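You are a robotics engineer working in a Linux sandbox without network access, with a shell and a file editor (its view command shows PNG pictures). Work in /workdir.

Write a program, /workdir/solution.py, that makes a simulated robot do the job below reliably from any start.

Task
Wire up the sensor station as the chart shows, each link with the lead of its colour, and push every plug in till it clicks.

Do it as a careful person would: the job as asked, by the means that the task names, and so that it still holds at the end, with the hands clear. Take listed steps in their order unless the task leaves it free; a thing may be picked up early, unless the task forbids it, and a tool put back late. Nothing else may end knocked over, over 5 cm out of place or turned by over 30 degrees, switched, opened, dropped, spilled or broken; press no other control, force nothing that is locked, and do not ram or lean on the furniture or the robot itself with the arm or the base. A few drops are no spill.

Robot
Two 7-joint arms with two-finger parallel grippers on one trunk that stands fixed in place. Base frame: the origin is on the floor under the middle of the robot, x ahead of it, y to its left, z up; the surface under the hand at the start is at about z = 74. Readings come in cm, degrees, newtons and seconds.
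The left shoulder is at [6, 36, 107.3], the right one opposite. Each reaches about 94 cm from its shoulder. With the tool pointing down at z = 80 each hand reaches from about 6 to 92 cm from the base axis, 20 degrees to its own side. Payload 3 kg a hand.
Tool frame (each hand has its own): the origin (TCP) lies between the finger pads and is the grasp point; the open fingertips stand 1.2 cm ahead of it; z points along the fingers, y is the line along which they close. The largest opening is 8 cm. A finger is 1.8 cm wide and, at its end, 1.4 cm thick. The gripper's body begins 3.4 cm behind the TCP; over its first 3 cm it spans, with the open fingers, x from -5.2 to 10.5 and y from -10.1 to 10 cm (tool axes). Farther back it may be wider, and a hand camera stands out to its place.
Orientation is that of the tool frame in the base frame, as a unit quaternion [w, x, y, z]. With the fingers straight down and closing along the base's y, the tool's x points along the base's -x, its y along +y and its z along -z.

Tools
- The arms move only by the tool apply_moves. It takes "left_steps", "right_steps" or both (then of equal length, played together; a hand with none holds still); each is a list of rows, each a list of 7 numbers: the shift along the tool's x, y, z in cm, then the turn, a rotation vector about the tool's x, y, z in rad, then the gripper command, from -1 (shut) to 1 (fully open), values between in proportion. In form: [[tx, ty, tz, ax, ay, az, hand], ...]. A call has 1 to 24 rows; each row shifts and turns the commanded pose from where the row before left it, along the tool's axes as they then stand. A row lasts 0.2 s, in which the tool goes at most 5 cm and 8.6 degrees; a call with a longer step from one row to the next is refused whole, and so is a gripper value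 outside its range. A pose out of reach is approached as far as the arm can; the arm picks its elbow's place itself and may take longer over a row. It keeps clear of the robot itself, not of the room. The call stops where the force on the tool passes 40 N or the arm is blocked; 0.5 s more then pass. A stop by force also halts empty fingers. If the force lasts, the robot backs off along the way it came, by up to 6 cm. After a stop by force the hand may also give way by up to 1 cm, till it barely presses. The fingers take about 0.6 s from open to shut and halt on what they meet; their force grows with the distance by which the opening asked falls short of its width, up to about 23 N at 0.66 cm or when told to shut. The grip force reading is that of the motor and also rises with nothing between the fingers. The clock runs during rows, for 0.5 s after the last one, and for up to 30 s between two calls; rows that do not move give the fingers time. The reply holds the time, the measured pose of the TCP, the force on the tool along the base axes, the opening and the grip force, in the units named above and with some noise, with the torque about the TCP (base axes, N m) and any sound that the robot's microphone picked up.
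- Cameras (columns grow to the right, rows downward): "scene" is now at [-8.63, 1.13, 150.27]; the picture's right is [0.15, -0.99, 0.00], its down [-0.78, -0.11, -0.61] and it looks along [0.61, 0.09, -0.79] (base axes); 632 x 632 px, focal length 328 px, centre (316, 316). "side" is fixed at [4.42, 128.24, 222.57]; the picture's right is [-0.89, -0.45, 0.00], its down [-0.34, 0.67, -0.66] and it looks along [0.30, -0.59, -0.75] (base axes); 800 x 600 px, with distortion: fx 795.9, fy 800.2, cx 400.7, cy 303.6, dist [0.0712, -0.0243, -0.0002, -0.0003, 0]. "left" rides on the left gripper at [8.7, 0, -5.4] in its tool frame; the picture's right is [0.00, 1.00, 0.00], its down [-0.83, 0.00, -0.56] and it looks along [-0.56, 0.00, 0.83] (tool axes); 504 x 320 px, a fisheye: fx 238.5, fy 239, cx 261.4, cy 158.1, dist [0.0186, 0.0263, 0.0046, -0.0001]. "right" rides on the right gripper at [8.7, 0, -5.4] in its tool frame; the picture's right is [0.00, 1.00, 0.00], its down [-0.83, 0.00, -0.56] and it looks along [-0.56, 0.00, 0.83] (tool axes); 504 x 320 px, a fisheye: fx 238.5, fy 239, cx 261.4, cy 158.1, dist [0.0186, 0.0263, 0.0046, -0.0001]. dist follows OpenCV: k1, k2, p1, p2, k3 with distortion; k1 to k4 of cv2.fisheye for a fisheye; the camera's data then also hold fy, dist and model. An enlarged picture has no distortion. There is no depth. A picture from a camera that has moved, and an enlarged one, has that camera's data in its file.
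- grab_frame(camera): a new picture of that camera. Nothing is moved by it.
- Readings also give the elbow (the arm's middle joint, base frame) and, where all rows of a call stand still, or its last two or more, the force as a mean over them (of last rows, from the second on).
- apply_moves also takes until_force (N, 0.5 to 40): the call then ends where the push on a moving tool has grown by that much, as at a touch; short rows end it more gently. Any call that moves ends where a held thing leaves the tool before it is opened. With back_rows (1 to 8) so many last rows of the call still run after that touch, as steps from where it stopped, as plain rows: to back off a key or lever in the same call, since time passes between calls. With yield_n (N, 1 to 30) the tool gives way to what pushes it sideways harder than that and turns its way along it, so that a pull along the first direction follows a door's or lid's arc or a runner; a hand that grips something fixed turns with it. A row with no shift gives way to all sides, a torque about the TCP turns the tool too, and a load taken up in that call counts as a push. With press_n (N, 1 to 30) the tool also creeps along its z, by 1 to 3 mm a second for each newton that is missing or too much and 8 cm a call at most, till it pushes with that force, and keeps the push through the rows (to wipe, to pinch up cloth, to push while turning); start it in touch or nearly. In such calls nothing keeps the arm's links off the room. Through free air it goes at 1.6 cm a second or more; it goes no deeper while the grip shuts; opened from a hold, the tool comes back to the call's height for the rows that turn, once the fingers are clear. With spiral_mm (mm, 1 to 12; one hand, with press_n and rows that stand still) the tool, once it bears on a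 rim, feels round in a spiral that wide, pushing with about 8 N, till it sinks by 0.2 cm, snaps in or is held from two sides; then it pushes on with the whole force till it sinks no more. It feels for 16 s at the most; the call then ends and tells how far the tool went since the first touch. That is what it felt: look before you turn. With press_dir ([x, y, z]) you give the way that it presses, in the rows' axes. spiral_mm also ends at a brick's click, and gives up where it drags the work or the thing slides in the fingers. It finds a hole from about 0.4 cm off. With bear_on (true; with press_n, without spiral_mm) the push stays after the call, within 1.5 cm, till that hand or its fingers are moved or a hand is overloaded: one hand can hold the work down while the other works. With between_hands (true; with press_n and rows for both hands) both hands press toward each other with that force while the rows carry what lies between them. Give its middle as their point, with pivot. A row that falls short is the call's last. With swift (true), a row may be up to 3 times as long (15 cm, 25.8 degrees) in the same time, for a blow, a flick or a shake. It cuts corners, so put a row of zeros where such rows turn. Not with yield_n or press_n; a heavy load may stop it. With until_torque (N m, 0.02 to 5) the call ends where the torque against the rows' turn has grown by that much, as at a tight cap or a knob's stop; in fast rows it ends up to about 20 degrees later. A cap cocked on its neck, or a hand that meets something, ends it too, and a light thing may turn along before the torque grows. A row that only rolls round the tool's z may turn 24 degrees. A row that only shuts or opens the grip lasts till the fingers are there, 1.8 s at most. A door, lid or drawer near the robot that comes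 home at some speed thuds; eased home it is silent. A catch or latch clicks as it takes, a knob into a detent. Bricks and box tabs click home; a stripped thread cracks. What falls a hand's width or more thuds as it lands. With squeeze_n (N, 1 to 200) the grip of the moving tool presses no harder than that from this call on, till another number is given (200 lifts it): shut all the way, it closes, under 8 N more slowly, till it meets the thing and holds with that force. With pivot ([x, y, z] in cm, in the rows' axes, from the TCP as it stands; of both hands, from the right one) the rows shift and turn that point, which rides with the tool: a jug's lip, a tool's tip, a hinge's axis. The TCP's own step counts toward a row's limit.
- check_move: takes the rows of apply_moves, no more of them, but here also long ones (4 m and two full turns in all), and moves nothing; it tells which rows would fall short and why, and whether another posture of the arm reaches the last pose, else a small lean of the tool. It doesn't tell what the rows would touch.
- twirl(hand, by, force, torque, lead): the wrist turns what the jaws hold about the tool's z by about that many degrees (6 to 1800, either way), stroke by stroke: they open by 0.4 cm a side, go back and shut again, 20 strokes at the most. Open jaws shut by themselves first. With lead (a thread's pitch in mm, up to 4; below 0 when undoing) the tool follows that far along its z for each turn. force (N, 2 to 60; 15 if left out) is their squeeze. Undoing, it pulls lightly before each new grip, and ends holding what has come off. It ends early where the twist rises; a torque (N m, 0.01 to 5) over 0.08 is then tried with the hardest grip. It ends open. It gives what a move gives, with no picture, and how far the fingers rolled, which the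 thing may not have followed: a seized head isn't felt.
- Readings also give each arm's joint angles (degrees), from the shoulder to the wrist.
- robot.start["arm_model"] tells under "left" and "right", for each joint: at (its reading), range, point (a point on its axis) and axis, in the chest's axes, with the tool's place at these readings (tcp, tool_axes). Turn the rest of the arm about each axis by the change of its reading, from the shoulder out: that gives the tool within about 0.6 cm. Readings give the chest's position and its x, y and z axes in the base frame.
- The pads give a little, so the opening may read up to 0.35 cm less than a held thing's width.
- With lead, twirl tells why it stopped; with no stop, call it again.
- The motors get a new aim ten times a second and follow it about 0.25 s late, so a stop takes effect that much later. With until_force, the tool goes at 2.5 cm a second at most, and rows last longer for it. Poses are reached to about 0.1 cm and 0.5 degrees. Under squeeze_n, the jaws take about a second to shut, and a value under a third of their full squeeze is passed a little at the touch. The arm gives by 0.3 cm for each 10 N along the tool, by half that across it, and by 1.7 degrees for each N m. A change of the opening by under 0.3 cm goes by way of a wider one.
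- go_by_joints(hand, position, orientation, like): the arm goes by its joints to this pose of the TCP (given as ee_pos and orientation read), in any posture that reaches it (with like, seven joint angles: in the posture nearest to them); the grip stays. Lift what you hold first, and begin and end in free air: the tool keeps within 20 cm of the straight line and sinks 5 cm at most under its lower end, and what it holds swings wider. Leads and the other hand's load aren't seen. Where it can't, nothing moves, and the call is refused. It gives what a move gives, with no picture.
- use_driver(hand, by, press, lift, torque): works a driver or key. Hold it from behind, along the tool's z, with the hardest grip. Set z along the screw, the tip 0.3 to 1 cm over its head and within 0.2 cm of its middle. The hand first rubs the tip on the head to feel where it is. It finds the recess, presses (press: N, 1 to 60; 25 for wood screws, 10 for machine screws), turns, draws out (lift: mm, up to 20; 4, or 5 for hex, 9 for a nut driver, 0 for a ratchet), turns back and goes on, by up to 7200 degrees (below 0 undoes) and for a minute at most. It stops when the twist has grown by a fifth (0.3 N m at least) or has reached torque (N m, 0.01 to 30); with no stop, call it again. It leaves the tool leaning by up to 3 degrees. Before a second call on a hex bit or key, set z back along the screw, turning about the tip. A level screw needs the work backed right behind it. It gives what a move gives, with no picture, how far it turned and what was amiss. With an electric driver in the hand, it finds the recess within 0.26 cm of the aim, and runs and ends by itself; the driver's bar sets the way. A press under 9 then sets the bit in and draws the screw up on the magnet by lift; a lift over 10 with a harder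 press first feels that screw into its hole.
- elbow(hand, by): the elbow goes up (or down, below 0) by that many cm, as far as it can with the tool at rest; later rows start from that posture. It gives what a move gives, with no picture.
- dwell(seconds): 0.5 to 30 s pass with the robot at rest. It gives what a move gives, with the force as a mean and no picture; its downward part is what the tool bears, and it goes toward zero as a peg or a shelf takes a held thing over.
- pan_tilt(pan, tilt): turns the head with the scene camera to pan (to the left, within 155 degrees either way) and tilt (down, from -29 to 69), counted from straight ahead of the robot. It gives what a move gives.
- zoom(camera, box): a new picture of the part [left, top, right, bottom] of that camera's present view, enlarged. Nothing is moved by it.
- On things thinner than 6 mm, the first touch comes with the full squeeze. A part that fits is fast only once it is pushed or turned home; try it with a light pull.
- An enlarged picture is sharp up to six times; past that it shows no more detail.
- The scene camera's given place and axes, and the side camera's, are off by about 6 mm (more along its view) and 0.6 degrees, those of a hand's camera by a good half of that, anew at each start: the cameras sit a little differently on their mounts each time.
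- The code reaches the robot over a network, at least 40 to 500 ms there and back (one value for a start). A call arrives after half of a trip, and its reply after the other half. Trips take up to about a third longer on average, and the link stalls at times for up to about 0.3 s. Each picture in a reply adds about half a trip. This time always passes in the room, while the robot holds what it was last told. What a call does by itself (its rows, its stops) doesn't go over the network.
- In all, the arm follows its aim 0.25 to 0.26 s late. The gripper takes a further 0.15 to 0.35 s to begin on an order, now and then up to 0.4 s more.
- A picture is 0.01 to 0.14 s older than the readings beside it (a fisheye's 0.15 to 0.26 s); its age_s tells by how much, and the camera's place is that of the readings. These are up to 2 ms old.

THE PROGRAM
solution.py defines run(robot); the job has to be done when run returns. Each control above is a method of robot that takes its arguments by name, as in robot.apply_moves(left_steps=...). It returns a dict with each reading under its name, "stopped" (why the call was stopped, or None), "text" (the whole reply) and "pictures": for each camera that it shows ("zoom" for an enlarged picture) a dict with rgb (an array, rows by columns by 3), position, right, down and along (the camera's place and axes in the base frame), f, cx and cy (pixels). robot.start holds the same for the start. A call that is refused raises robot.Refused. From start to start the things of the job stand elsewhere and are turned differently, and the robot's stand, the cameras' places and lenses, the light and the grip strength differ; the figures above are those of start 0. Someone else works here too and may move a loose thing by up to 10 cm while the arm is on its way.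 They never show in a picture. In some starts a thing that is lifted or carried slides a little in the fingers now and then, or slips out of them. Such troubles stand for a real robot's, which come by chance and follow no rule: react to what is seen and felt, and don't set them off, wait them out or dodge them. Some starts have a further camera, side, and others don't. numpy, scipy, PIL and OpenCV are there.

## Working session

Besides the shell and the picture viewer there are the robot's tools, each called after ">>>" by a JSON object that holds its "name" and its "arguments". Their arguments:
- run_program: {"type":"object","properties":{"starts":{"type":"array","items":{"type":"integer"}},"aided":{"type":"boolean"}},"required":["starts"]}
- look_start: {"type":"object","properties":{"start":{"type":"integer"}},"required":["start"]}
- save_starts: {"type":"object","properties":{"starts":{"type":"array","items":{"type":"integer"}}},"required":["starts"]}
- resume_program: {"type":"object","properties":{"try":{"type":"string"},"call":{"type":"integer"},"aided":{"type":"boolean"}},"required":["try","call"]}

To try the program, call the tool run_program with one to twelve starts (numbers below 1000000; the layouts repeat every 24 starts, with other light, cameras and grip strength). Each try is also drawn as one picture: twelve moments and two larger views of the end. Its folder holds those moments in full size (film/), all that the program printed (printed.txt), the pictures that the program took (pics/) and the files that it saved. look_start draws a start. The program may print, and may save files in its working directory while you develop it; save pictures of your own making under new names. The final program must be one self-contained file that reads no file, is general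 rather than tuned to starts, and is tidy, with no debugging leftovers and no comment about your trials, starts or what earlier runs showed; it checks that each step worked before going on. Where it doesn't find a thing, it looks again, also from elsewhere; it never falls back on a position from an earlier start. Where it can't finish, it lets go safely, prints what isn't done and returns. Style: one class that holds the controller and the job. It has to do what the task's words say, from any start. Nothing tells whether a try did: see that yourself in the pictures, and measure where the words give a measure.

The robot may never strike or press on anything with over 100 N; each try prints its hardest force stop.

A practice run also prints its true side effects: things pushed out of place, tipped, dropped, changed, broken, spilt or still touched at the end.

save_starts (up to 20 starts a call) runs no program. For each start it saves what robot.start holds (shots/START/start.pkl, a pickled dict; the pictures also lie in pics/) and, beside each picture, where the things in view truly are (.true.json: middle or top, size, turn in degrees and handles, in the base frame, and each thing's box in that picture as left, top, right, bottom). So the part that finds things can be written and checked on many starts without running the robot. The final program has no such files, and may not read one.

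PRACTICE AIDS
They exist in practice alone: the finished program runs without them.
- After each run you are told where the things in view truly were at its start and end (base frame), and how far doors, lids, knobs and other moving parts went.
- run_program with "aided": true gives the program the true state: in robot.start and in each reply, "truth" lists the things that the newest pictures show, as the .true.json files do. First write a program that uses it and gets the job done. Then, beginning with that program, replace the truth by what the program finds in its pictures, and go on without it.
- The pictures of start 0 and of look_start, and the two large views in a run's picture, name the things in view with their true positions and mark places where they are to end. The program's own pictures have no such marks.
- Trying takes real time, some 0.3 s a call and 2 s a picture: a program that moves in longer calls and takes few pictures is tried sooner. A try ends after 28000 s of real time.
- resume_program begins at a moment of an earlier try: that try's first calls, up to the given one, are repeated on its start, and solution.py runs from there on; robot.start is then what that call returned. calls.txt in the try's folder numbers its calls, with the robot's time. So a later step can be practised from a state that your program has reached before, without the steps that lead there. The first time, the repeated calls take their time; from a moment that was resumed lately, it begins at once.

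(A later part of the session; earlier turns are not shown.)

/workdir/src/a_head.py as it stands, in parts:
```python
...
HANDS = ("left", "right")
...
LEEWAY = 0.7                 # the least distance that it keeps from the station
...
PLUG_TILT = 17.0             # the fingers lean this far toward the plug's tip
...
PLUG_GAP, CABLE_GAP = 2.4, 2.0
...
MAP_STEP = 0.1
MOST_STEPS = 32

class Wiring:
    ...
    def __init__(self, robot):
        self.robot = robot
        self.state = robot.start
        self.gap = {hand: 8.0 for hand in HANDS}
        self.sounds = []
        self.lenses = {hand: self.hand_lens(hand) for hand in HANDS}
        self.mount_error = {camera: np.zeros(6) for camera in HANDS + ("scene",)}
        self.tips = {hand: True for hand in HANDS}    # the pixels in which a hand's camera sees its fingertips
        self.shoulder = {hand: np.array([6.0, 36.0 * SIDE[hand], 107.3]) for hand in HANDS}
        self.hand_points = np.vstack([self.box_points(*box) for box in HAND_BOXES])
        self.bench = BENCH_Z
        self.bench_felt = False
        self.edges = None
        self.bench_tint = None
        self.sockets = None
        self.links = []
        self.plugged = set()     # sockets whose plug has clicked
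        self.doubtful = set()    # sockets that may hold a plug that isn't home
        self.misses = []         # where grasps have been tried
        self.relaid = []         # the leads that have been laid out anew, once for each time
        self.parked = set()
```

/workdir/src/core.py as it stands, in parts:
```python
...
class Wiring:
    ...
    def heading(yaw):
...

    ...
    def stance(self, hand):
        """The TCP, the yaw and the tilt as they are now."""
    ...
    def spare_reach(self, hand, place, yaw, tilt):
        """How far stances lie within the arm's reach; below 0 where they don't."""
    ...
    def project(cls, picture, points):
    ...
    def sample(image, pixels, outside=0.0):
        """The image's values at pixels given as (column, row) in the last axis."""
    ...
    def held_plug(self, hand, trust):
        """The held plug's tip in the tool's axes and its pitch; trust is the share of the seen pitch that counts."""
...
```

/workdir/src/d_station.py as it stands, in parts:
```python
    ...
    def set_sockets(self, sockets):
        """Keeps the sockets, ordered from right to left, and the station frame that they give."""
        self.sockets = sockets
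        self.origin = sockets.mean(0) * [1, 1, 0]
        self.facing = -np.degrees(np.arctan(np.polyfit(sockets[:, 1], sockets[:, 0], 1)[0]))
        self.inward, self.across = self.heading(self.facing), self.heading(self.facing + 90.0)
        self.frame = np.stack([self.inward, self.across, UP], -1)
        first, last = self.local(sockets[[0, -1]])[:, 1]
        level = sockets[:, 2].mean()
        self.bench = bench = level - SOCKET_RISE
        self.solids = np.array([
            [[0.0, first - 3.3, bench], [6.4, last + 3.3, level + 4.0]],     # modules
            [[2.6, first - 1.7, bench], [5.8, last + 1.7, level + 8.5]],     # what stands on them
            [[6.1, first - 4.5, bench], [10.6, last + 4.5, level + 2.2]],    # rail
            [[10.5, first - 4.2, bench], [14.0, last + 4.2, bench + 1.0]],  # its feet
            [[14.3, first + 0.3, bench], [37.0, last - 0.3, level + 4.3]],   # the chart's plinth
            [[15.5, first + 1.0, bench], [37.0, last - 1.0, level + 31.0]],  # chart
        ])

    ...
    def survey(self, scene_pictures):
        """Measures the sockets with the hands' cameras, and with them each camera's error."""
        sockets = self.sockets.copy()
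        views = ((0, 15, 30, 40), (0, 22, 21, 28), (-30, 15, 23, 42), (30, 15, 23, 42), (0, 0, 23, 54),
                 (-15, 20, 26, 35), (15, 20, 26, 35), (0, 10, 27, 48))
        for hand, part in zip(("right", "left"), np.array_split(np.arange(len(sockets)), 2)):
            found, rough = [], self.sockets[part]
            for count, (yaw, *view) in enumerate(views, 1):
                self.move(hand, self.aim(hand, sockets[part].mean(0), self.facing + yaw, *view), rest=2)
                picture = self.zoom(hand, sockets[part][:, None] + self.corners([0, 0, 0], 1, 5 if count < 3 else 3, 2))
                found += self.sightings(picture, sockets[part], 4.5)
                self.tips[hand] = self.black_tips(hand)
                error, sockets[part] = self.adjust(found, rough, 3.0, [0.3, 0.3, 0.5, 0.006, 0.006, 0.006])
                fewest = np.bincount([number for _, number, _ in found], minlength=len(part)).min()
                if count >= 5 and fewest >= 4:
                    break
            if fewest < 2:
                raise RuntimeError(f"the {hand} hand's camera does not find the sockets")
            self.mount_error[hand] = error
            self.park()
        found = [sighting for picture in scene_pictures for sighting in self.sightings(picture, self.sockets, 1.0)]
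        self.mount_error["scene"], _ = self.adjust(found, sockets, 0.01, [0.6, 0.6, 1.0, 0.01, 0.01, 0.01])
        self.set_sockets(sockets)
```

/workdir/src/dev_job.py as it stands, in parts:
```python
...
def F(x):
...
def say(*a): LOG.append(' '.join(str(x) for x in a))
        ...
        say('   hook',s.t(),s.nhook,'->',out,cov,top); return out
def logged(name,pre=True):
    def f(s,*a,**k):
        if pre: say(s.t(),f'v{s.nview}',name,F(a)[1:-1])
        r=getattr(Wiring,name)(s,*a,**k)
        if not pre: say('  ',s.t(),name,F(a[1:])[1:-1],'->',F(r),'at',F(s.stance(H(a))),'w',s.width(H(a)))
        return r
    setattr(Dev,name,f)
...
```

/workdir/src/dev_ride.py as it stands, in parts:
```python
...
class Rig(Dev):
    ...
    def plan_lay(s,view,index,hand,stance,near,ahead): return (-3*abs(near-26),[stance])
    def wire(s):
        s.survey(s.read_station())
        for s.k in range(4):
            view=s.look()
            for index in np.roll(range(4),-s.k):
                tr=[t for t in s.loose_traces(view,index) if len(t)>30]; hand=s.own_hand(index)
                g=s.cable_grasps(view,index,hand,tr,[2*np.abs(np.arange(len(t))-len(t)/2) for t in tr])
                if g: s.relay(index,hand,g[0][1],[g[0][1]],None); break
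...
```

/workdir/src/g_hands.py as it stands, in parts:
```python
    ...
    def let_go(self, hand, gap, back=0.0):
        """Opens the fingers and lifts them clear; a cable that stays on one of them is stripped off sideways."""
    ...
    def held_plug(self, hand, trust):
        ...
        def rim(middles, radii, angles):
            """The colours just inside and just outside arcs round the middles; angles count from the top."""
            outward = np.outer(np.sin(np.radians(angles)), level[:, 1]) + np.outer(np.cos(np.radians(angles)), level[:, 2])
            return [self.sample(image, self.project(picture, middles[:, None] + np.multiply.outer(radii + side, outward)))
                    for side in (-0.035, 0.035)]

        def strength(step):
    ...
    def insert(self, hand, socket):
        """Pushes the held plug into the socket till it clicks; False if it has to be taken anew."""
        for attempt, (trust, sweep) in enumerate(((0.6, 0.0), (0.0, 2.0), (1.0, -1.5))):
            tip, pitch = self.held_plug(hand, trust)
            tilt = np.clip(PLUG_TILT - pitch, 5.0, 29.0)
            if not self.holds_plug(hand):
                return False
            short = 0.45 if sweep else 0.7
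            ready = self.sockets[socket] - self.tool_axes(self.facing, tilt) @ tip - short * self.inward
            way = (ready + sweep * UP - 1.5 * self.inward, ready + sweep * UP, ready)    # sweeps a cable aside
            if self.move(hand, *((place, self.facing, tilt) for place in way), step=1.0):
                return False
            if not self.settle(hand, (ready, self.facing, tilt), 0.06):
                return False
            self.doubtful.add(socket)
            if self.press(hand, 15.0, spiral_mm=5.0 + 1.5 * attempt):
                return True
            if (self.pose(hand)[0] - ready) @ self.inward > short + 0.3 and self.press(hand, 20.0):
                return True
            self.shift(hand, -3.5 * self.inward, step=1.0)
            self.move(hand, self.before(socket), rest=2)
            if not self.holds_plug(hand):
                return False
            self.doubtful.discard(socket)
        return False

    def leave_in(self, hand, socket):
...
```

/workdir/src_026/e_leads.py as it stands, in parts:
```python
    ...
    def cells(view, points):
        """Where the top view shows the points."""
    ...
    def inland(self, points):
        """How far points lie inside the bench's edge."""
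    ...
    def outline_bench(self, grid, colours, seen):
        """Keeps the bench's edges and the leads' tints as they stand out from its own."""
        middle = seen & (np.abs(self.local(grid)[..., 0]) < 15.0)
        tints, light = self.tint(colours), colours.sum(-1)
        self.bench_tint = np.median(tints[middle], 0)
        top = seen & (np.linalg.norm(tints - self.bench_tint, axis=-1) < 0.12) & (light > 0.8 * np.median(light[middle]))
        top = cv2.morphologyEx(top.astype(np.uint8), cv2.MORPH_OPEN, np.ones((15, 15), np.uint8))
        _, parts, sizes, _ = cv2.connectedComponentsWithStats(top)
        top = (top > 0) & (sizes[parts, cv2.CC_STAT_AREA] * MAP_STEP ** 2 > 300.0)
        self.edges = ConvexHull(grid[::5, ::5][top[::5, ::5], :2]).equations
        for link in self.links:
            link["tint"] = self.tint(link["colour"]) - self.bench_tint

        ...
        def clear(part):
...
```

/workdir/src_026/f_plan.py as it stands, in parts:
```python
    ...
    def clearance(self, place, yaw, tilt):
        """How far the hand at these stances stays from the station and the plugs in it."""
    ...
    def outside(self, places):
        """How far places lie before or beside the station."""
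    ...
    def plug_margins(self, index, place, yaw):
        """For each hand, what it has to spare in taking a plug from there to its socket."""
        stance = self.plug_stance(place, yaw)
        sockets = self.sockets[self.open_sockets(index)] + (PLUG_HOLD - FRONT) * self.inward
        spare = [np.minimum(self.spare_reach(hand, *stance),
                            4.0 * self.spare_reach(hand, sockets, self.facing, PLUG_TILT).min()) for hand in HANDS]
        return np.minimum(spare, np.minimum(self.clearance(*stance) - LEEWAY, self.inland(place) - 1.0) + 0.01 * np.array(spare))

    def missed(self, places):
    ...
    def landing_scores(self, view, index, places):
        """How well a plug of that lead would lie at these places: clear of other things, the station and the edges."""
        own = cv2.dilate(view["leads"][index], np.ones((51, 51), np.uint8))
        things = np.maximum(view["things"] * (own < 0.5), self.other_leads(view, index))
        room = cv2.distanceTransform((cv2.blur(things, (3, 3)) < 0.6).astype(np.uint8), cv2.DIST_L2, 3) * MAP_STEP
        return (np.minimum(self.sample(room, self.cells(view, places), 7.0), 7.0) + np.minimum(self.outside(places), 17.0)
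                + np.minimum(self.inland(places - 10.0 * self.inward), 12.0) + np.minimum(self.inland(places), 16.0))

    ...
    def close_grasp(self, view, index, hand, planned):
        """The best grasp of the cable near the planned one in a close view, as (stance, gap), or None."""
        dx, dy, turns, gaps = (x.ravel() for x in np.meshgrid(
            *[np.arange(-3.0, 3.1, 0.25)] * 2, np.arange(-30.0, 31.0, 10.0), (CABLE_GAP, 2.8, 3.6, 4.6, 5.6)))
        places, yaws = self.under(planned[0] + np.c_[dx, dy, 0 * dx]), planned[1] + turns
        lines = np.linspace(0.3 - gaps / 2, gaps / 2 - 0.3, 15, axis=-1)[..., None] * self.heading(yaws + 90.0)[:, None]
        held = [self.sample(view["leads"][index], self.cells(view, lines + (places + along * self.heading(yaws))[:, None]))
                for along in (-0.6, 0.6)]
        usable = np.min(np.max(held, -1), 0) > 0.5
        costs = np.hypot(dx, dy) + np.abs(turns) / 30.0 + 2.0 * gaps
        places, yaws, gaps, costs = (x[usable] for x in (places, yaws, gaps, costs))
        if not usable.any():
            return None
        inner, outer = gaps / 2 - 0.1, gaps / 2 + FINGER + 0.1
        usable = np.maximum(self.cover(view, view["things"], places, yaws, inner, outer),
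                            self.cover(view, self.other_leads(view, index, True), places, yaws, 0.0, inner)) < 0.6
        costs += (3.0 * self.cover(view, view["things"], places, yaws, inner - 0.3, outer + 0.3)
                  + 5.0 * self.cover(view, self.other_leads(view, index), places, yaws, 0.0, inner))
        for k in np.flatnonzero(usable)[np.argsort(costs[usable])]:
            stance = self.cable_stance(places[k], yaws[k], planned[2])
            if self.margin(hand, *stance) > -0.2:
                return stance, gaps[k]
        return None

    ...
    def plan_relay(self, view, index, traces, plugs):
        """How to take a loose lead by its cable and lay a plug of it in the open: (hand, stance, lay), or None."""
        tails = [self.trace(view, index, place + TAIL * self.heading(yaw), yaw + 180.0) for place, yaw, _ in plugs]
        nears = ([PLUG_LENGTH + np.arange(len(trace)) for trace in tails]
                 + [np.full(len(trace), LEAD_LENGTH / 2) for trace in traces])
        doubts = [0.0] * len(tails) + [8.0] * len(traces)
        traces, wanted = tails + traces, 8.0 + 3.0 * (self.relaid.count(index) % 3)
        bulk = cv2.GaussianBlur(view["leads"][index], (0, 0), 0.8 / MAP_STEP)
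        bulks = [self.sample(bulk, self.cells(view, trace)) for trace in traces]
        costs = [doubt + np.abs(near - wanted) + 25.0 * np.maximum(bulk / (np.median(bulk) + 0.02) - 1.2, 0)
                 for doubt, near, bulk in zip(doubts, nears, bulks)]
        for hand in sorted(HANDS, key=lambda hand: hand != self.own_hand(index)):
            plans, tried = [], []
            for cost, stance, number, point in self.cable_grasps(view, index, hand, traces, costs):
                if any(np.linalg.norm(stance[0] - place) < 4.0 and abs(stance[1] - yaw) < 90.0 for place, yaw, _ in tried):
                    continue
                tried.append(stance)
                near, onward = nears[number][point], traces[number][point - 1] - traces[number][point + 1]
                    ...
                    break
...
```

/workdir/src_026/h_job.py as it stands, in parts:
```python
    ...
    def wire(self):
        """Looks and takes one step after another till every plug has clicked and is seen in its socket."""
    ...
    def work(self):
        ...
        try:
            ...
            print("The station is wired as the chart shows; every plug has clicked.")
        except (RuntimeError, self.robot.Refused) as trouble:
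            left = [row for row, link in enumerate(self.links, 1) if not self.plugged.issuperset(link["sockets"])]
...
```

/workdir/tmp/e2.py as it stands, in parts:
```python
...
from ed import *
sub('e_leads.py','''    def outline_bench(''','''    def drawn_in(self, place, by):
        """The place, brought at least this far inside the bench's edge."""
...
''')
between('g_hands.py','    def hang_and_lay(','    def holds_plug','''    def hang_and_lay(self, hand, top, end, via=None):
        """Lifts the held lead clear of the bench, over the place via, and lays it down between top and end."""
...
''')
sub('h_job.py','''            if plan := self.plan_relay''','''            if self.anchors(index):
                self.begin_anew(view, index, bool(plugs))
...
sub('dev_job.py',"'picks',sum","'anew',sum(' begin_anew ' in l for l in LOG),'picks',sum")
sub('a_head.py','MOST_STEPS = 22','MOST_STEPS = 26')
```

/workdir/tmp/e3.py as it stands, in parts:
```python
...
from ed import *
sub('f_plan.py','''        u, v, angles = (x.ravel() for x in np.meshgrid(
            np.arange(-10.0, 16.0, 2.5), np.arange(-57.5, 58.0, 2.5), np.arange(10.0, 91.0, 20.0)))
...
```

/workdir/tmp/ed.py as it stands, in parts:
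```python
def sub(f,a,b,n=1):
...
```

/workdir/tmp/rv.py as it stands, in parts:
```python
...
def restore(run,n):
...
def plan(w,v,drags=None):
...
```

```bash
cd /workdir && python3 - <<'E'
import sys; sys.path[:0]=['tmp']
from ed import *
sub('e_leads.py',"""        top = seen & (np.linalg.norm(tints - self.bench_tint, axis=-1) < 0.12) & (light > 0.8 * np.median(light[middle]))
""","""        top = seen & (np.linalg.norm(tints - self.bench_tint, axis=-1) < 0.12)
        top &= light > 0.8 * np.median(light[middle])
""")
sub('f_plan.py',"""        spare = [np.minimum(self.spare_reach(hand, *stance),
                            4.0 * self.spare_reach(hand, sockets, self.facing, PLUG_TILT).min()) for hand in HANDS]
        return np.minimum(spare, np.minimum(self.clearance(*stance) - LEEWAY, self.inland(place) - 1.0) + 0.01 * np.array(spare))
""","""        reach = np.array([np.minimum(self.spare_reach(hand, *stance),
                                     4.0 * self.spare_reach(hand, sockets, self.facing, PLUG_TILT).min())
                          for hand in HANDS])
        room = np.minimum(self.clearance(*stance) - LEEWAY, self.inland(place) - 1.0)
        return np.minimum(reach, room + 0.01 * reach)
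""")
sub('f_plan.py',"""        return (np.minimum(self.sample(room, self.cells(view, places), 7.0), 7.0) + np.minimum(self.outside(places), 17.0)
""","""        room = self.sample(room, self.cells(view, places), 7.0)
        return (np.minimum(room, 7.0) + np.minimum(self.outside(places), 17.0)
""")
sub('f_plan.py',"""        held = [self.sample(view["leads"][index], self.cells(view, lines + (places + along * self.heading(yaws))[:, None]))
                for along in (-0.6, 0.6)]
""","""        ends = [(places + along * self.heading(yaws))[:, None] for along in (-0.6, 0.6)]
        held = [self.sample(view["leads"][index], self.cells(view, end + lines)) for end in ends]
""")
sub('f_plan.py',"""                if any(np.linalg.norm(stance[0] - place) < 4.0 and abs(stance[1] - yaw) < 90.0 for place, yaw, _ in tried):
""","""                if any(np.linalg.norm(stance[0] - old[0]) < 4.0 and abs(stance[1] - old[1]) < 90.0 for old in tried):
""")
sub('g_hands.py',"""            outward = np.outer(np.sin(np.radians(angles)), level[:, 1]) + np.outer(np.cos(np.radians(angles)), level[:, 2])
            return [self.sample(image, self.project(picture, middles[:, None] + np.multiply.outer(radii + side, outward)))
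                    for side in (-0.035, 0.035)]
""","""            outward = self.heading(angles)[:, :2] @ level.T[[2, 1]]
            arcs = (middles[:, None] + np.multiply.outer(radii + side, outward) for side in (-0.035, 0.035))
            return [self.sample(image, self.project(picture, arc)) for arc in arcs]
""")
sub('g_hands.py',"""        self.doubtful.discard(socket)
        self.let_go(hand, PLUG_GAP + 0.4, back=2.0)""","""        self.doubtful.discard(socket)
        self.misses.clear()
        self.let_go(hand, PLUG_GAP + 0.4, back=2.0)""")
sub('a_head.py',"MOST_STEPS = 32","MOST_STEPS = 60")
sub('a_head.py',"# where grasps have been tried","# where grasps have been tried since the last click")
sub('d_station.py',"[14.0, last + 4.2, bench + 1.0]],  # its feet","[14.0, last + 4.2, bench + 1.0]],   # its feet")
sub('d_station.py','''and with them each camera's error."""''','''and with them each camera's error and the fingertips."""''')
sub('h_job.py',"except (RuntimeError, self.robot.Refused) as trouble:","except Exception as trouble:")
sub('f_plan.py',"(hand, stance, lay), or None.","(hand, stance, stances), or None.")
s=open('src/dev_job.py').read()
s=s.replace("def logged(name","""    def wire(s):
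        try: super().wire()
        except Exception:
            import traceback; say(traceback.format_exc()[-700:]); raise
def logged(name""")
open('src/dev_job.py','w').write(s)
E
./build.sh dev_job.py; awk 'length>120{print FILENAME": "FNR": "$0}' src/[a-z]_*.py; cat tmp/he.py | head -20; python3 - <<'E'
import sys; sys.path[:0]=['/workdir/src','/workdir/tmp']
from rv import *
w,v,pics,d=restore('runs/026_start150',1); print(F(plan(w,v)))
w,v,pics,d=restore('runs/026_start150',2); print(F(w.close_grasp(v,2,'right',(np.array([66.5,-22.1,75.5]),11.36,28.))))
E
cat tmp/st.py
```

```text
import sys,os; sys.path[:0]=['src','tmp']
from hv import *
from multiprocessing import Pool
def one(f):
    run,n=os.path.dirname(f),int(f[-6:-4]); w,p,d=held(run,n); tr=d['truth']; h=d['hand']
    m,pitch=w.held_plug(h,1.); pl,ax=w.pose(h); yaw,tilt=w.stance(h)[1:]
    tp=tr['tilt']-90-(tilt-PLUG_TILT); a=np.radians(tr['tilt']-90); tipz=tr['centre'][2]+TIP*np.sin(a)
    return (run[5:8]+'_start'+run[14:]+':'+str(n),tr['name'][:3],round(pl[1]),pitch,round(tp,1),round((pl+ax@m)[2]-tipz,2))
if __name__=='__main__':
    with Pool(2) as P: R=P.map(one,sorted(f for a in('019','024','025','026') for f in glob.glob(f'runs/{a}*/held*.pkl')))
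    e=np.array([r[3]-r[4] for r in R]); z=np.array([r[5] for r in R])
    print(len(R),'pitch err',np.percentile(e,[1,5,50,95,99]).round(1),'n>4',(abs(e)>4).sum(),'tip z',np.percentile(z,[1,5,50,95,99]).round(2),'n>.35',(abs(z)>.35).sum())
    for r,x in zip(R,e):
        if abs(x)>4 or abs(r[5])>.4: print(*r)
(((relay (2 right ([66.5 -22.1 75.5] 11.36 28.00) (([87.7 -43.5 114.9] -0.34 31.50) ([87.7 -43.5 110.9] -0.34 31.50) ([79.5 -38.4 99.7] -0.34 30.33) ([69.0 -32.0 91.1] -0.34 29.17) ([62.9 -28.0 77.3] -0.34 28.00)) None))) 6.00)
(([66.2 -22.1 75.5] 1.36 28.00) 2.00)
"""st.py prefix...: one line per step"""
import sys,glob,re
def r(m): return str(round(float(m.group(0))))
for p in sys.argv[1:]:
  for d in sorted(glob.glob(f'runs/{p}*')):
    print('==',d[5:]); cur=None
    for l in open(d+'/steps.txt'):
        l=l.rstrip()
        if l.startswith('#'):
            if cur: print(cur)
            l=re.sub(r"(relay \d \w+ \(.*?\)) \((\(.*?\)).*(\(\[.*?\))\)",r"\1 \2 \3",l).replace(" None","")
            l=re.sub(r' 7[3-9]\.\d\]',']',l); l=re.sub(r' [01]\.\d\d\)$',')',l) if 'plug_in' in l else l
            l=re.sub(r'-?\d+\.\d+',r,l); l=re.sub(r' t\d+','',l).replace('plug_in V','PLUG').replace('left','L').replace('right','R').replace('[','').replace(']','').replace('looks_from_hands','hands')
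            cur=l
        elif 'grasp' in l: cur+=' g'+('!' if 'False' in l else '')+l.split(' w ')[1]
        elif 'press' in l: cur+=' P' if 'True' in l else ' p!'
        elif ('hang_and' in l or ' carry' in l) and 'False' in l: cur+=' lost(w%s)'%l.split(' w ')[1]
        elif 'put_down' in l and 'PLUG' in cur: cur+=' down'
        elif 'heard' in l and l.split('heard: ')[1]!='snap': cur+=' <'+l.split('heard: ')[1]+'>'
        elif 'STOP' in l: cur=(cur or '')+' STOP:'+l.split(': ',1)[-1][:40]
        elif 'held' in l:
            m=re.search(r'\] \((-?[\d.]+)',l)
            if abs(float(m.group(1)))>4: cur+=' pitch'+m.group(1)
    print(cur)
```

```bash
cd /workdir && python3 - <<'E'
s=open('tmp/st.py').read()
s=s.replace("        elif 'STOP' in l","        elif ' hook ' in l:\n            if '-> 0 [0.0, 0.0] []' not in l: cur+=' HOOK'+l.split('->')[1].replace('np.float64','')\n        elif 'Error' in l: cur+=' '+l\n        elif 'STOP' in l")
open('tmp/st.py','w').write(s)
import sys,os; sys.path[:0]=['src','tmp']
from hv import *
for n in (1,2,3):
    w,p,d=held('runs/026_start159',n); print(w.held_plug(d['hand'],(.6,0,1)[n-1]))
E
rm -rf src_030; cp -r src src_030
```

```text
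(array([-3.26, -0.  ,  1.61]), np.float64(-4.5))
(array([-3.37, -0.  ,  1.29]), np.float64(0.0))
(array([-3.2 , -0.  ,  1.78]), np.float64(-6.0))
```

>>> {"name": "run_program", "arguments": {"starts": [192,193,195,197,198,199,201,202,205,207,210,213], "aided": true}}

```text
start 192: the program ran to its end; ended at 1005 s after 396 calls; force stops 0; side effects: none; picture: runs/030_start192/film.png
truly, at the start (base frame, cm): orange lead middle [53.9, 57.6, 74.2]; orange plug middle [67.6, 58.2, 74.7], turned 84.0 degrees; orange plug middle [67.1, 54.0, 74.7], turned 84.0 degrees; grey lead middle [69.8, 42.9, 74.3]; grey plug middle [81.8, 49.5, 74.7], turned 110.0 degrees; grey plug middle [83.3, 45.3, 74.7], turned 109.0 degrees; purple lead middle [70.2, -26.0, 74.3]; purple plug middle [82.1, -19.1, 74.7], turned 113.0 degrees; purple plug middle [83.7, -23.1, 74.7], turned 110.0 degrees; green lead middle [61.5, -34.7, 74.3]; green plug middle [74.8, -32.6, 74.7], turned 94.0 degrees; green plug middle [75.0, -34.2, 74.7], turned 97.0 degrees
truly, at the end (base frame, cm): orange lead middle [56.5, 22.1, 76.1]; orange plug middle [67.3, 33.0, 78.0], turned 90.0 degrees; orange plug middle [67.3, 12.6, 78.0], turned 90.0 degrees; grey lead middle [54.9, 20.4, 75.4]; grey plug middle [67.3, 17.8, 78.0], turned 90.0 degrees; grey plug middle [67.3, 25.5, 77.9], turned -89.0 degrees; purple lead middle [54.6, -0.7, 77.3]; purple plug middle [67.3, -5.5, 78.0], turned -90.0 degrees; purple plug middle [67.3, 2.2, 78.0], turned 85.0 degrees; green lead middle [58.8, -0.7, 77.2]; green plug middle [67.3, -13.0, 78.0], turned -90.0 degrees; green plug middle [67.3, 7.4, 77.9], turned 89.0 degrees
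The station is wired as the chart shows; every plug has clicked.
plugged [0, 1, 2, 3, 4, 5, 6, 7] drags 4 anew 2 picks 8 presses 11 t 1004.8 real 2031

start 193: the program ran to its end; ended at 741 s after 303 calls; force stops 0; side effects: none; picture: runs/030_start193/film.png
truly, at the start (base frame, cm): orange lead middle [58.2, 46.6, 74.3]; orange plug middle [71.8, 48.6, 74.7], turned 89.0 degrees; orange plug middle [71.7, 44.2, 74.7], turned 89.0 degrees; grey lead middle [79.6, 29.4, 74.3]; grey plug middle [92.0, 33.5, 74.7], turned 111.0 degrees; grey plug middle [93.6, 29.4, 74.7], turned 111.0 degrees; purple lead middle [58.5, -36.4, 74.3]; purple plug middle [71.6, -32.3, 74.7], turned 98.0 degrees; purple plug middle [72.2, -36.7, 74.7], turned 98.0 degrees; green lead middle [67.5, -48.9, 74.3]; green plug middle [79.5, -42.2, 74.7], turned 110.0 degrees; green plug middle [81.0, -46.4, 74.7], turned 110.0 degrees
truly, at the end (base frame, cm): orange lead middle [56.2, 12.7, 76.2]; orange plug middle [67.3, 23.0, 78.0], turned 90.0 degrees; orange plug middle [67.3, 2.6, 78.0], turned -90.0 degrees; grey lead middle [54.8, 10.3, 75.6]; grey plug middle [67.3, 7.8, 78.0], turned 90.0 degrees; grey plug middle [67.3, 15.5, 78.0], turned -90.0 degrees; purple lead middle [57.7, -5.9, 77.2]; purple plug middle [67.4, -15.5, 78.0], turned -90.0 degrees; purple plug middle [67.3, -7.8, 78.1], turned 90.0 degrees; green lead middle [56.5, -12.5, 76.3]; green plug middle [67.3, -2.6, 78.0], turned -90.0 degrees; green plug middle [67.3, -23.0, 77.9], turned 90.0 degrees
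The station is wired as the chart shows; every plug has clicked.
plugged [0, 1, 2, 3, 4, 5, 6, 7] drags 2 anew 0 picks 8 presses 8 t 741.1 real 1574

start 195: the program ran to its end; ended at 984 s after 368 calls; force stops 0; side effects: none; picture: runs/030_start195/film.png
truly, at the start (base frame, cm): orange lead middle [72.3, 56.5, 74.3]; orange plug middle [84.3, 63.1, 74.7], turned 110.0 degrees; orange plug middle [85.8, 59.0, 74.7], turned 109.0 degrees; grey lead middle [77.6, 44.4, 74.3]; grey plug middle [89.8, 49.2, 74.7], turned 115.0 degrees; grey plug middle [91.6, 45.2, 74.7], turned 115.0 degrees; purple lead middle [77.6, -13.6, 76.1]; purple plug middle [89.5, -8.3, 74.7], turned 103.0 degrees; purple plug middle [90.5, -12.5, 74.7], turned 103.0 degrees; green lead middle [62.6, -19.5, 74.3]; green plug middle [75.5, -24.0, 74.7], turned 61.0 degrees; green plug middle [73.4, -27.9, 74.7], turned 61.0 degrees; wiring chart middle [94.4, 15.0, 95.3], turned -90.0 degrees
truly, at the end (base frame, cm): orange lead middle [56.6, 27.3, 76.2]; orange plug middle [67.3, 38.0, 78.0], turned 90.0 degrees; orange plug middle [67.3, 17.6, 78.0], turned -90.0 degrees; grey lead middle [55.1, 25.4, 76.0]; grey plug middle [67.3, 22.8, 78.0], turned 90.0 degrees; grey plug middle [67.3, 30.5, 78.0], turned -90.0 degrees; purple lead middle [55.4, 2.0, 76.1]; purple plug middle [67.3, 7.3, 78.1], turned -89.0 degrees; purple plug middle [67.3, -0.5, 78.0], turned -92.0 degrees; green lead middle [56.9, 3.0, 77.0]; green plug middle [67.3, -8.0, 78.0], turned -90.0 degrees; green plug middle [67.3, 12.4, 78.0], turned -91.0 degrees
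The station is wired as the chart shows; every plug has clicked.
plugged [0, 1, 2, 3, 4, 5, 6, 7] drags 4 anew 0 picks 10 presses 10 t 982.8 real 1886

start 197: the program ran to its end; ended at 1153 s after 444 calls; force stops 0; side effects: none; picture: runs/030_start197/film.png
truly, at the start (base frame, cm): orange lead middle [77.8, 48.4, 74.3]; orange plug middle [89.7, 53.8, 74.7], turned 117.0 degrees; orange plug middle [91.7, 49.8, 74.7], turned 117.0 degrees; grey lead middle [62.6, 42.7, 74.3]; grey plug middle [76.2, 44.5, 74.7], turned 88.0 degrees; grey plug middle [76.1, 40.1, 74.7], turned 88.0 degrees; purple lead middle [66.2, -28.4, 74.6]; purple plug middle [77.1, -20.2, 74.8], turned 114.0 degrees; purple plug middle [79.7, -25.1, 74.8], turned 115.0 degrees; green lead middle [74.5, -29.1, 74.4]; green plug middle [87.3, -31.4, 74.7], turned 66.0 degrees; green plug middle [87.2, -36.1, 74.7], turned 70.0 degrees
truly, at the end (base frame, cm): orange lead middle [56.7, 23.0, 76.2]; orange plug middle [67.3, 33.0, 78.0], turned 91.0 degrees; orange plug middle [67.3, 12.6, 77.9], turned -90.0 degrees; grey lead middle [57.7, 16.8, 77.1]; grey plug middle [67.3, 17.8, 78.1], turned 90.0 degrees; grey plug middle [67.3, 25.5, 78.0], turned -90.0 degrees; purple lead middle [54.9, -1.3, 75.6]; purple plug middle [67.3, -5.5, 78.0], turned -90.0 degrees; purple plug middle [67.3, 2.2, 78.0], turned -89.0 degrees; green lead middle [56.7, -2.8, 76.3]; green plug middle [67.3, 7.4, 78.0], turned -90.0 degrees; green plug middle [67.3, -13.0, 78.0], turned -90.0 degrees
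The station is wired as the chart shows; every plug has clicked.
plugged [0, 1, 2, 3, 4, 5, 6, 7] drags 6 anew 1 picks 8 presses 9 t 1152.3 real 2248

start 198: the program ran to its end; ended at 911 s after 317 calls; force stops 0; side effects: none; picture: runs/030_start198/film.png
truly, at the start (base frame, cm): orange lead middle [57.9, 57.8, 74.3]; orange plug middle [71.6, 58.1, 74.7], turned 82.0 degrees; orange plug middle [71.0, 53.7, 74.7], turned 82.0 degrees; grey lead middle [73.4, 42.3, 74.3]; grey plug middle [86.3, 47.0, 74.7], turned 101.0 degrees; grey plug middle [87.1, 42.7, 74.7], turned 101.0 degrees; purple lead middle [69.1, -19.6, 74.3]; purple plug middle [82.9, -20.4, 74.7], turned 73.0 degrees; purple plug middle [81.7, -24.7, 74.7], turned 73.0 degrees; green lead middle [70.4, -33.7, 74.3]; green plug middle [83.9, -31.1, 74.7], turned 91.0 degrees; green plug middle [84.0, -35.5, 74.7], turned 91.0 degrees
truly, at the end (base frame, cm): orange lead middle [56.2, 22.9, 76.2]; orange plug middle [67.3, 33.0, 78.0], turned 90.0 degrees; orange plug middle [67.3, 12.6, 78.0], turned -89.0 degrees; grey lead middle [54.9, 20.6, 75.4]; grey plug middle [67.3, 25.5, 78.0], turned 90.0 degrees; grey plug middle [67.3, 17.8, 78.0], turned -90.0 degrees; purple lead middle [56.9, 2.4, 77.1]; purple plug middle [67.3, -5.5, 78.0], turned -90.0 degrees; purple plug middle [67.3, 2.2, 78.1], turned 90.0 degrees; green lead middle [56.3, -2.4, 76.3]; green plug middle [67.3, 7.4, 78.1], turned -89.0 degrees; green plug middle [67.3, -13.0, 78.0], turned 90.0 degrees
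The station is wired as the chart shows; every plug has clicked.
plugged [0, 1, 2, 3, 4, 5, 6, 7] drags 3 anew 0 picks 8 presses 8 t 908.7 real 1717

start 199: the program ran to its end; ended at 984 s after 392 calls; force stops 0; side effects: none; picture: runs/030_start199/film.png
truly, at the start (base frame, cm): orange lead middle [68.7, 45.7, 74.3]; orange plug middle [78.6, 55.1, 74.7], turned 120.0 degrees; orange plug middle [81.2, 51.5, 74.7], turned 126.0 degrees; grey lead middle [60.8, 43.3, 74.5]; grey plug middle [75.3, 43.5, 74.8], turned 83.0 degrees; grey plug middle [72.8, 37.3, 74.7], turned 82.0 degrees; purple lead middle [76.7, -21.0, 74.3]; purple plug middle [88.1, -16.3, 74.7], turned 91.0 degrees; purple plug middle [91.6, -20.2, 74.7], turned 100.0 degrees; green lead middle [75.0, -28.4, 74.4]; green plug middle [87.8, -33.6, 74.7], turned 60.0 degrees; green plug middle [85.5, -37.3, 74.7], turned 58.0 degrees; wiring chart middle [94.4, 10.0, 95.3], turned -90.0 degrees
truly, at the end (base frame, cm): orange lead middle [57.4, 22.5, 76.7]; orange plug middle [67.3, 33.0, 78.0], turned 90.0 degrees; orange plug middle [67.3, 12.6, 77.9], turned -90.0 degrees; grey lead middle [54.9, 21.3, 75.3]; grey plug middle [67.3, 17.8, 78.1], turned 91.0 degrees; grey plug middle [67.3, 25.5, 77.9], turned -90.0 degrees; purple lead middle [55.8, 1.7, 76.0]; purple plug middle [67.3, -5.5, 77.9], turned -90.0 degrees; purple plug middle [67.3, 2.2, 77.9], turned -105.0 degrees; green lead middle [56.3, -2.6, 75.8]; green plug middle [67.3, 7.4, 77.9], turned -90.0 degrees; green plug middle [67.3, -13.0, 78.0], turned 90.0 degrees
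The station is wired as the chart shows; every plug has clicked.
plugged [0, 1, 2, 3, 4, 5, 6, 7] drags 3 anew 2 picks 8 presses 10 t 982.9 real 2013

start 201: the program ran to its end; ended at 864 s after 342 calls; force stops 0; side effects: none; picture: runs/030_start201/film.png
truly, at the start (base frame, cm): orange lead middle [60.8, 55.9, 74.3]; orange plug middle [74.6, 55.0, 74.7], turned 77.0 degrees; orange plug middle [73.6, 50.7, 74.7], turned 77.0 degrees; grey lead middle [72.7, 46.4, 74.3]; grey plug middle [86.2, 43.4, 74.7], turned 64.0 degrees; grey plug middle [84.3, 39.4, 74.7], turned 64.0 degrees; purple lead middle [78.3, -20.9, 74.3]; purple plug middle [92.0, -21.9, 74.7], turned 77.0 degrees; purple plug middle [91.0, -26.2, 74.7], turned 77.0 degrees; green lead middle [62.9, -37.7, 74.3]; green plug middle [75.1, -31.5, 74.7], turned 107.0 degrees; green plug middle [76.5, -35.7, 74.7], turned 107.0 degrees
truly, at the end (base frame, cm): orange lead middle [56.4, 22.4, 76.3]; orange plug middle [67.3, 33.0, 78.0], turned 90.0 degrees; orange plug middle [67.3, 12.6, 78.0], turned -90.0 degrees; grey lead middle [55.3, 20.1, 76.6]; grey plug middle [67.3, 17.8, 78.0], turned -90.0 degrees; grey plug middle [67.3, 25.5, 78.0], turned -90.0 degrees; purple lead middle [55.1, 0.2, 75.5]; purple plug middle [67.3, -5.5, 78.0], turned -90.0 degrees; purple plug middle [67.3, 2.2, 78.0], turned 90.0 degrees; green lead middle [56.6, -2.8, 75.5]; green plug middle [67.3, 7.4, 77.9], turned 91.0 degrees; green plug middle [67.4, -13.0, 78.0], turned 90.0 degrees
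The station is wired as the chart shows; every plug has clicked.
plugged [0, 1, 2, 3, 4, 5, 6, 7] drags 2 anew 0 picks 9 presses 13 t 864.2 real 1859

start 202: the program ran to its end; ended at 700 s after 290 calls; force stops 0; side effects: none; picture: runs/030_start202/film.png
truly, at the start (base frame, cm): orange lead middle [58.6, 53.3, 74.3]; orange plug middle [72.4, 53.6, 74.7], turned 82.0 degrees; orange plug middle [71.7, 49.3, 74.7], turned 82.0 degrees; grey lead middle [75.8, 40.7, 74.3]; grey plug middle [88.4, 45.7, 74.7], turned 107.0 degrees; grey plug middle [89.7, 41.5, 74.7], turned 107.0 degrees; purple lead middle [80.4, -14.1, 77.4]; purple plug middle [90.3, -21.2, 74.7], turned 56.0 degrees; purple plug middle [87.8, -24.9, 74.7], turned 56.0 degrees; green lead middle [59.8, -28.5, 74.3]; green plug middle [72.5, -33.6, 74.7], turned 59.0 degrees; green plug middle [70.3, -37.4, 74.7], turned 59.0 degrees
truly, at the end (base frame, cm): orange lead middle [56.9, 23.0, 78.9]; orange plug middle [67.3, 33.0, 78.0], turned 91.0 degrees; orange plug middle [67.3, 12.6, 78.0], turned -89.0 degrees; grey lead middle [55.1, 20.4, 75.6]; grey plug middle [67.3, 25.5, 78.0], turned 90.0 degrees; grey plug middle [67.3, 17.8, 78.0], turned -90.0 degrees; purple lead middle [55.2, -1.7, 75.3]; purple plug middle [67.3, -5.5, 78.0], turned -90.0 degrees; purple plug middle [67.3, 2.2, 78.0], turned 88.0 degrees; green lead middle [56.7, -2.5, 77.7]; green plug middle [67.3, 7.4, 78.0], turned -90.0 degrees; green plug middle [67.3, -13.0, 78.0], turned 90.0 degrees
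The station is wired as the chart shows; every plug has clicked.
plugged [0, 1, 2, 3, 4, 5, 6, 7] drags 1 anew 0 picks 8 presses 8 t 699.6 real 1470

start 205: the program ran to its end; ended at 1024 s after 373 calls; force stops 0; side effects: none; picture: runs/030_start205/film.png
truly, at the start (base frame, cm): orange lead middle [76.0, 55.8, 74.3]; orange plug middle [87.9, 60.2, 74.7], turned 118.0 degrees; orange plug middle [90.0, 56.3, 74.7], turned 118.0 degrees; grey lead middle [66.2, 50.7, 74.3]; grey plug middle [79.9, 50.0, 74.7], turned 78.0 degrees; grey plug middle [79.0, 45.7, 74.7], turned 78.0 degrees; purple lead middle [57.2, -14.5, 74.3]; purple plug middle [70.7, -11.8, 74.7], turned 91.0 degrees; purple plug middle [70.8, -16.1, 74.7], turned 92.0 degrees; green lead middle [76.2, -18.7, 74.3]; green plug middle [90.1, -17.4, 74.7], turned 68.0 degrees; green plug middle [88.5, -21.5, 74.7], turned 68.0 degrees
truly, at the end (base frame, cm): orange lead middle [58.1, 25.7, 75.7]; orange plug middle [67.3, 17.5, 78.0], turned -88.0 degrees; orange plug middle [67.3, 38.0, 78.0], turned 91.0 degrees; grey lead middle [55.2, 24.8, 76.9]; grey plug middle [67.3, 22.8, 78.0], turned 90.0 degrees; grey plug middle [67.3, 30.5, 78.0], turned -90.0 degrees; purple lead middle [62.6, 10.6, 76.8]; purple plug middle [67.3, -0.5, 78.0], turned -90.0 degrees; purple plug middle [67.3, 7.2, 78.0], turned 90.0 degrees; green lead middle [56.8, 3.3, 77.4]; green plug middle [67.3, -8.0, 78.0], turned -90.0 degrees; green plug middle [67.3, 12.4, 78.0], turned 90.0 degrees
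The station is wired as the chart shows; every plug has clicked.
plugged [0, 1, 2, 3, 4, 5, 6, 7] drags 4 anew 0 picks 8 presses 9 t 1021.9 real 2007

start 207: the program ran to its end; ended at 950 s after 370 calls; force stops 0; side effects: none; picture: runs/030_start207/film.png
truly, at the start (base frame, cm): orange lead middle [59.1, 49.2, 74.4]; orange plug middle [72.5, 53.6, 74.7], turned 99.0 degrees; orange plug middle [72.5, 48.7, 74.8], turned 101.0 degrees; grey lead middle [73.5, 48.1, 74.3]; grey plug middle [87.2, 47.2, 74.7], turned 81.0 degrees; grey plug middle [86.3, 43.2, 74.7], turned 78.0 degrees; purple lead middle [55.0, -22.5, 74.2]; purple plug middle [68.3, -18.8, 74.7], turned 96.0 degrees; purple plug middle [68.8, -23.1, 74.7], turned 96.0 degrees; green lead middle [77.8, -32.2, 74.3]; green plug middle [89.7, -25.2, 74.7], turned 111.0 degrees; green plug middle [91.3, -29.4, 74.7], turned 111.0 degrees; wiring chart middle [94.4, 10.0, 95.3], turned -90.0 degrees
truly, at the end (base frame, cm): orange lead middle [57.5, 21.9, 76.3]; orange plug middle [67.3, 12.6, 78.0], turned -92.0 degrees; orange plug middle [67.3, 33.0, 78.0], turned -90.0 degrees; grey lead middle [54.9, 21.0, 76.0]; grey plug middle [67.3, 17.8, 78.1], turned 90.0 degrees; grey plug middle [67.3, 25.5, 78.0], turned -90.0 degrees; purple lead middle [55.5, 1.1, 76.2]; purple plug middle [67.3, -5.5, 78.0], turned -90.0 degrees; purple plug middle [67.3, 2.2, 78.1], turned 90.0 degrees; green lead middle [62.4, -2.9, 75.8]; green plug middle [67.3, -13.0, 78.0], turned -90.0 degrees; green plug middle [67.3, 7.5, 78.0], turned -78.0 degrees
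The station is wired as the chart shows; every plug has clicked.
plugged [0, 1, 2, 3, 4, 5, 6, 7] drags 4 anew 0 picks 8 presses 8 t 948.4 real 1879

start 210: the program ran to its end; ended at 1098 s after 368 calls; force stops 0; side effects: none; picture: runs/030_start210/film.png
truly, at the start (base frame, cm): orange lead middle [55.0, 68.7, 74.2]; orange plug middle [68.2, 64.8, 74.7], turned 64.0 degrees; orange plug middle [66.3, 60.9, 74.7], turned 64.0 degrees; grey lead middle [64.8, 57.7, 74.3]; grey plug middle [78.0, 53.6, 74.7], turned 59.0 degrees; grey plug middle [75.8, 49.8, 74.7], turned 59.0 degrees; purple lead middle [58.8, -7.7, 74.3]; purple plug middle [71.9, -11.7, 74.7], turned 64.0 degrees; purple plug middle [70.0, -15.6, 74.7], turned 64.0 degrees; green lead middle [75.9, -16.2, 74.3]; green plug middle [88.0, -11.4, 74.7], turned 64.0 degrees; green plug middle [86.1, -15.4, 74.7], turned 64.0 degrees
truly, at the end (base frame, cm): orange lead middle [56.4, 32.6, 76.5]; orange plug middle [67.3, 43.0, 78.0], turned 89.0 degrees; orange plug middle [67.3, 22.6, 78.0], turned -86.0 degrees; grey lead middle [58.4, 25.7, 76.9]; grey plug middle [67.3, 27.8, 78.1], turned 89.0 degrees; grey plug middle [67.3, 35.5, 78.0], turned -90.0 degrees; purple lead middle [58.9, 14.5, 76.5]; purple plug middle [67.3, 4.5, 78.0], turned -90.0 degrees; purple plug middle [67.3, 12.2, 78.0], turned 91.0 degrees; green lead middle [58.4, 10.9, 78.0]; green plug middle [67.3, 17.5, 77.9], turned -91.0 degrees; green plug middle [67.3, -3.0, 78.0], turned 89.0 degrees
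The station is wired as the chart shows; every plug has clicked.
plugged [0, 1, 2, 3, 4, 5, 6, 7] drags 4 anew 1 picks 8 presses 9 t 1095.5 real 2125

start 213: the program ran to its end; ended at 872 s after 359 calls; force stops 0; side effects: none; picture: runs/030_start213/film.png
truly, at the start (base frame, cm): orange lead middle [79.6, 41.8, 74.3]; orange plug middle [93.2, 44.4, 74.7], turned 91.0 degrees; orange plug middle [93.2, 40.0, 74.7], turned 91.0 degrees; grey lead middle [64.1, 41.8, 74.4]; grey plug middle [76.8, 47.6, 74.7], turned 105.0 degrees; grey plug middle [77.9, 42.3, 74.8], turned 103.0 degrees; purple lead middle [75.4, -29.1, 74.3]; purple plug middle [84.7, -19.0, 74.7], turned 128.0 degrees; purple plug middle [87.4, -22.4, 74.7], turned 128.0 degrees; green lead middle [59.7, -37.8, 74.3]; green plug middle [72.4, -32.8, 74.8], turned 102.0 degrees; green plug middle [73.3, -37.1, 74.7], turned 102.0 degrees
truly, at the end (base frame, cm): orange lead middle [56.5, 23.0, 76.6]; orange plug middle [67.3, 12.7, 78.1], turned -89.0 degrees; orange plug middle [67.3, 33.0, 78.0], turned -89.0 degrees; grey lead middle [55.4, 19.4, 76.1]; grey plug middle [67.3, 17.8, 78.0], turned 90.0 degrees; grey plug middle [67.3, 25.5, 78.0], turned -90.0 degrees; purple lead middle [58.2, 4.5, 77.0]; purple plug middle [67.3, -5.5, 77.9], turned -90.0 degrees; purple plug middle [67.3, 2.2, 78.0], turned 89.0 degrees; green lead middle [59.7, -1.5, 75.7]; green plug middle [67.3, -13.0, 78.0], turned -90.0 degrees; green plug middle [67.3, 7.5, 78.0], turned 90.0 degrees
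The station is wired as the chart shows; every plug has clicked.
plugged [0, 1, 2, 3, 4, 5, 6, 7] drags 4 anew 0 picks 8 presses 8 t 871.1 real 1738
```

```bash
cd /workdir; python3 tmp/st.py 030 | grep -E "==|HOOK|thud|lost|down|STOP|p! p!|g!|hands|push_home|Error" | cut -c1-200
```

```text
== 030_start192
== 030_start193
#49 v1 relay 1 L (70 30 -93 28) (82 50 107 75 28) (58 36 75 28) g0.3 HOOK 0 [0.004, 0.001] []
== 030_start195
#127 v7 relay 1 L (68 45 -80 28) (82 62 106 75 28) (58 48 75 28) g0.32 HOOK 0 [0.003, 0.0] []
#311 v25 PLUG 3 R (82 -31 13) g1.39 pitch8.00 p! p! P
== 030_start197
== 030_start198
== 030_start199
== 030_start201
#246 v17 PLUG 1 L (73 51 15) g1.38 p! p! p! pitch-7.50 p! p! down
== 030_start202
== 030_start205
== 030_start207
== 030_start210
== 030_start213
```

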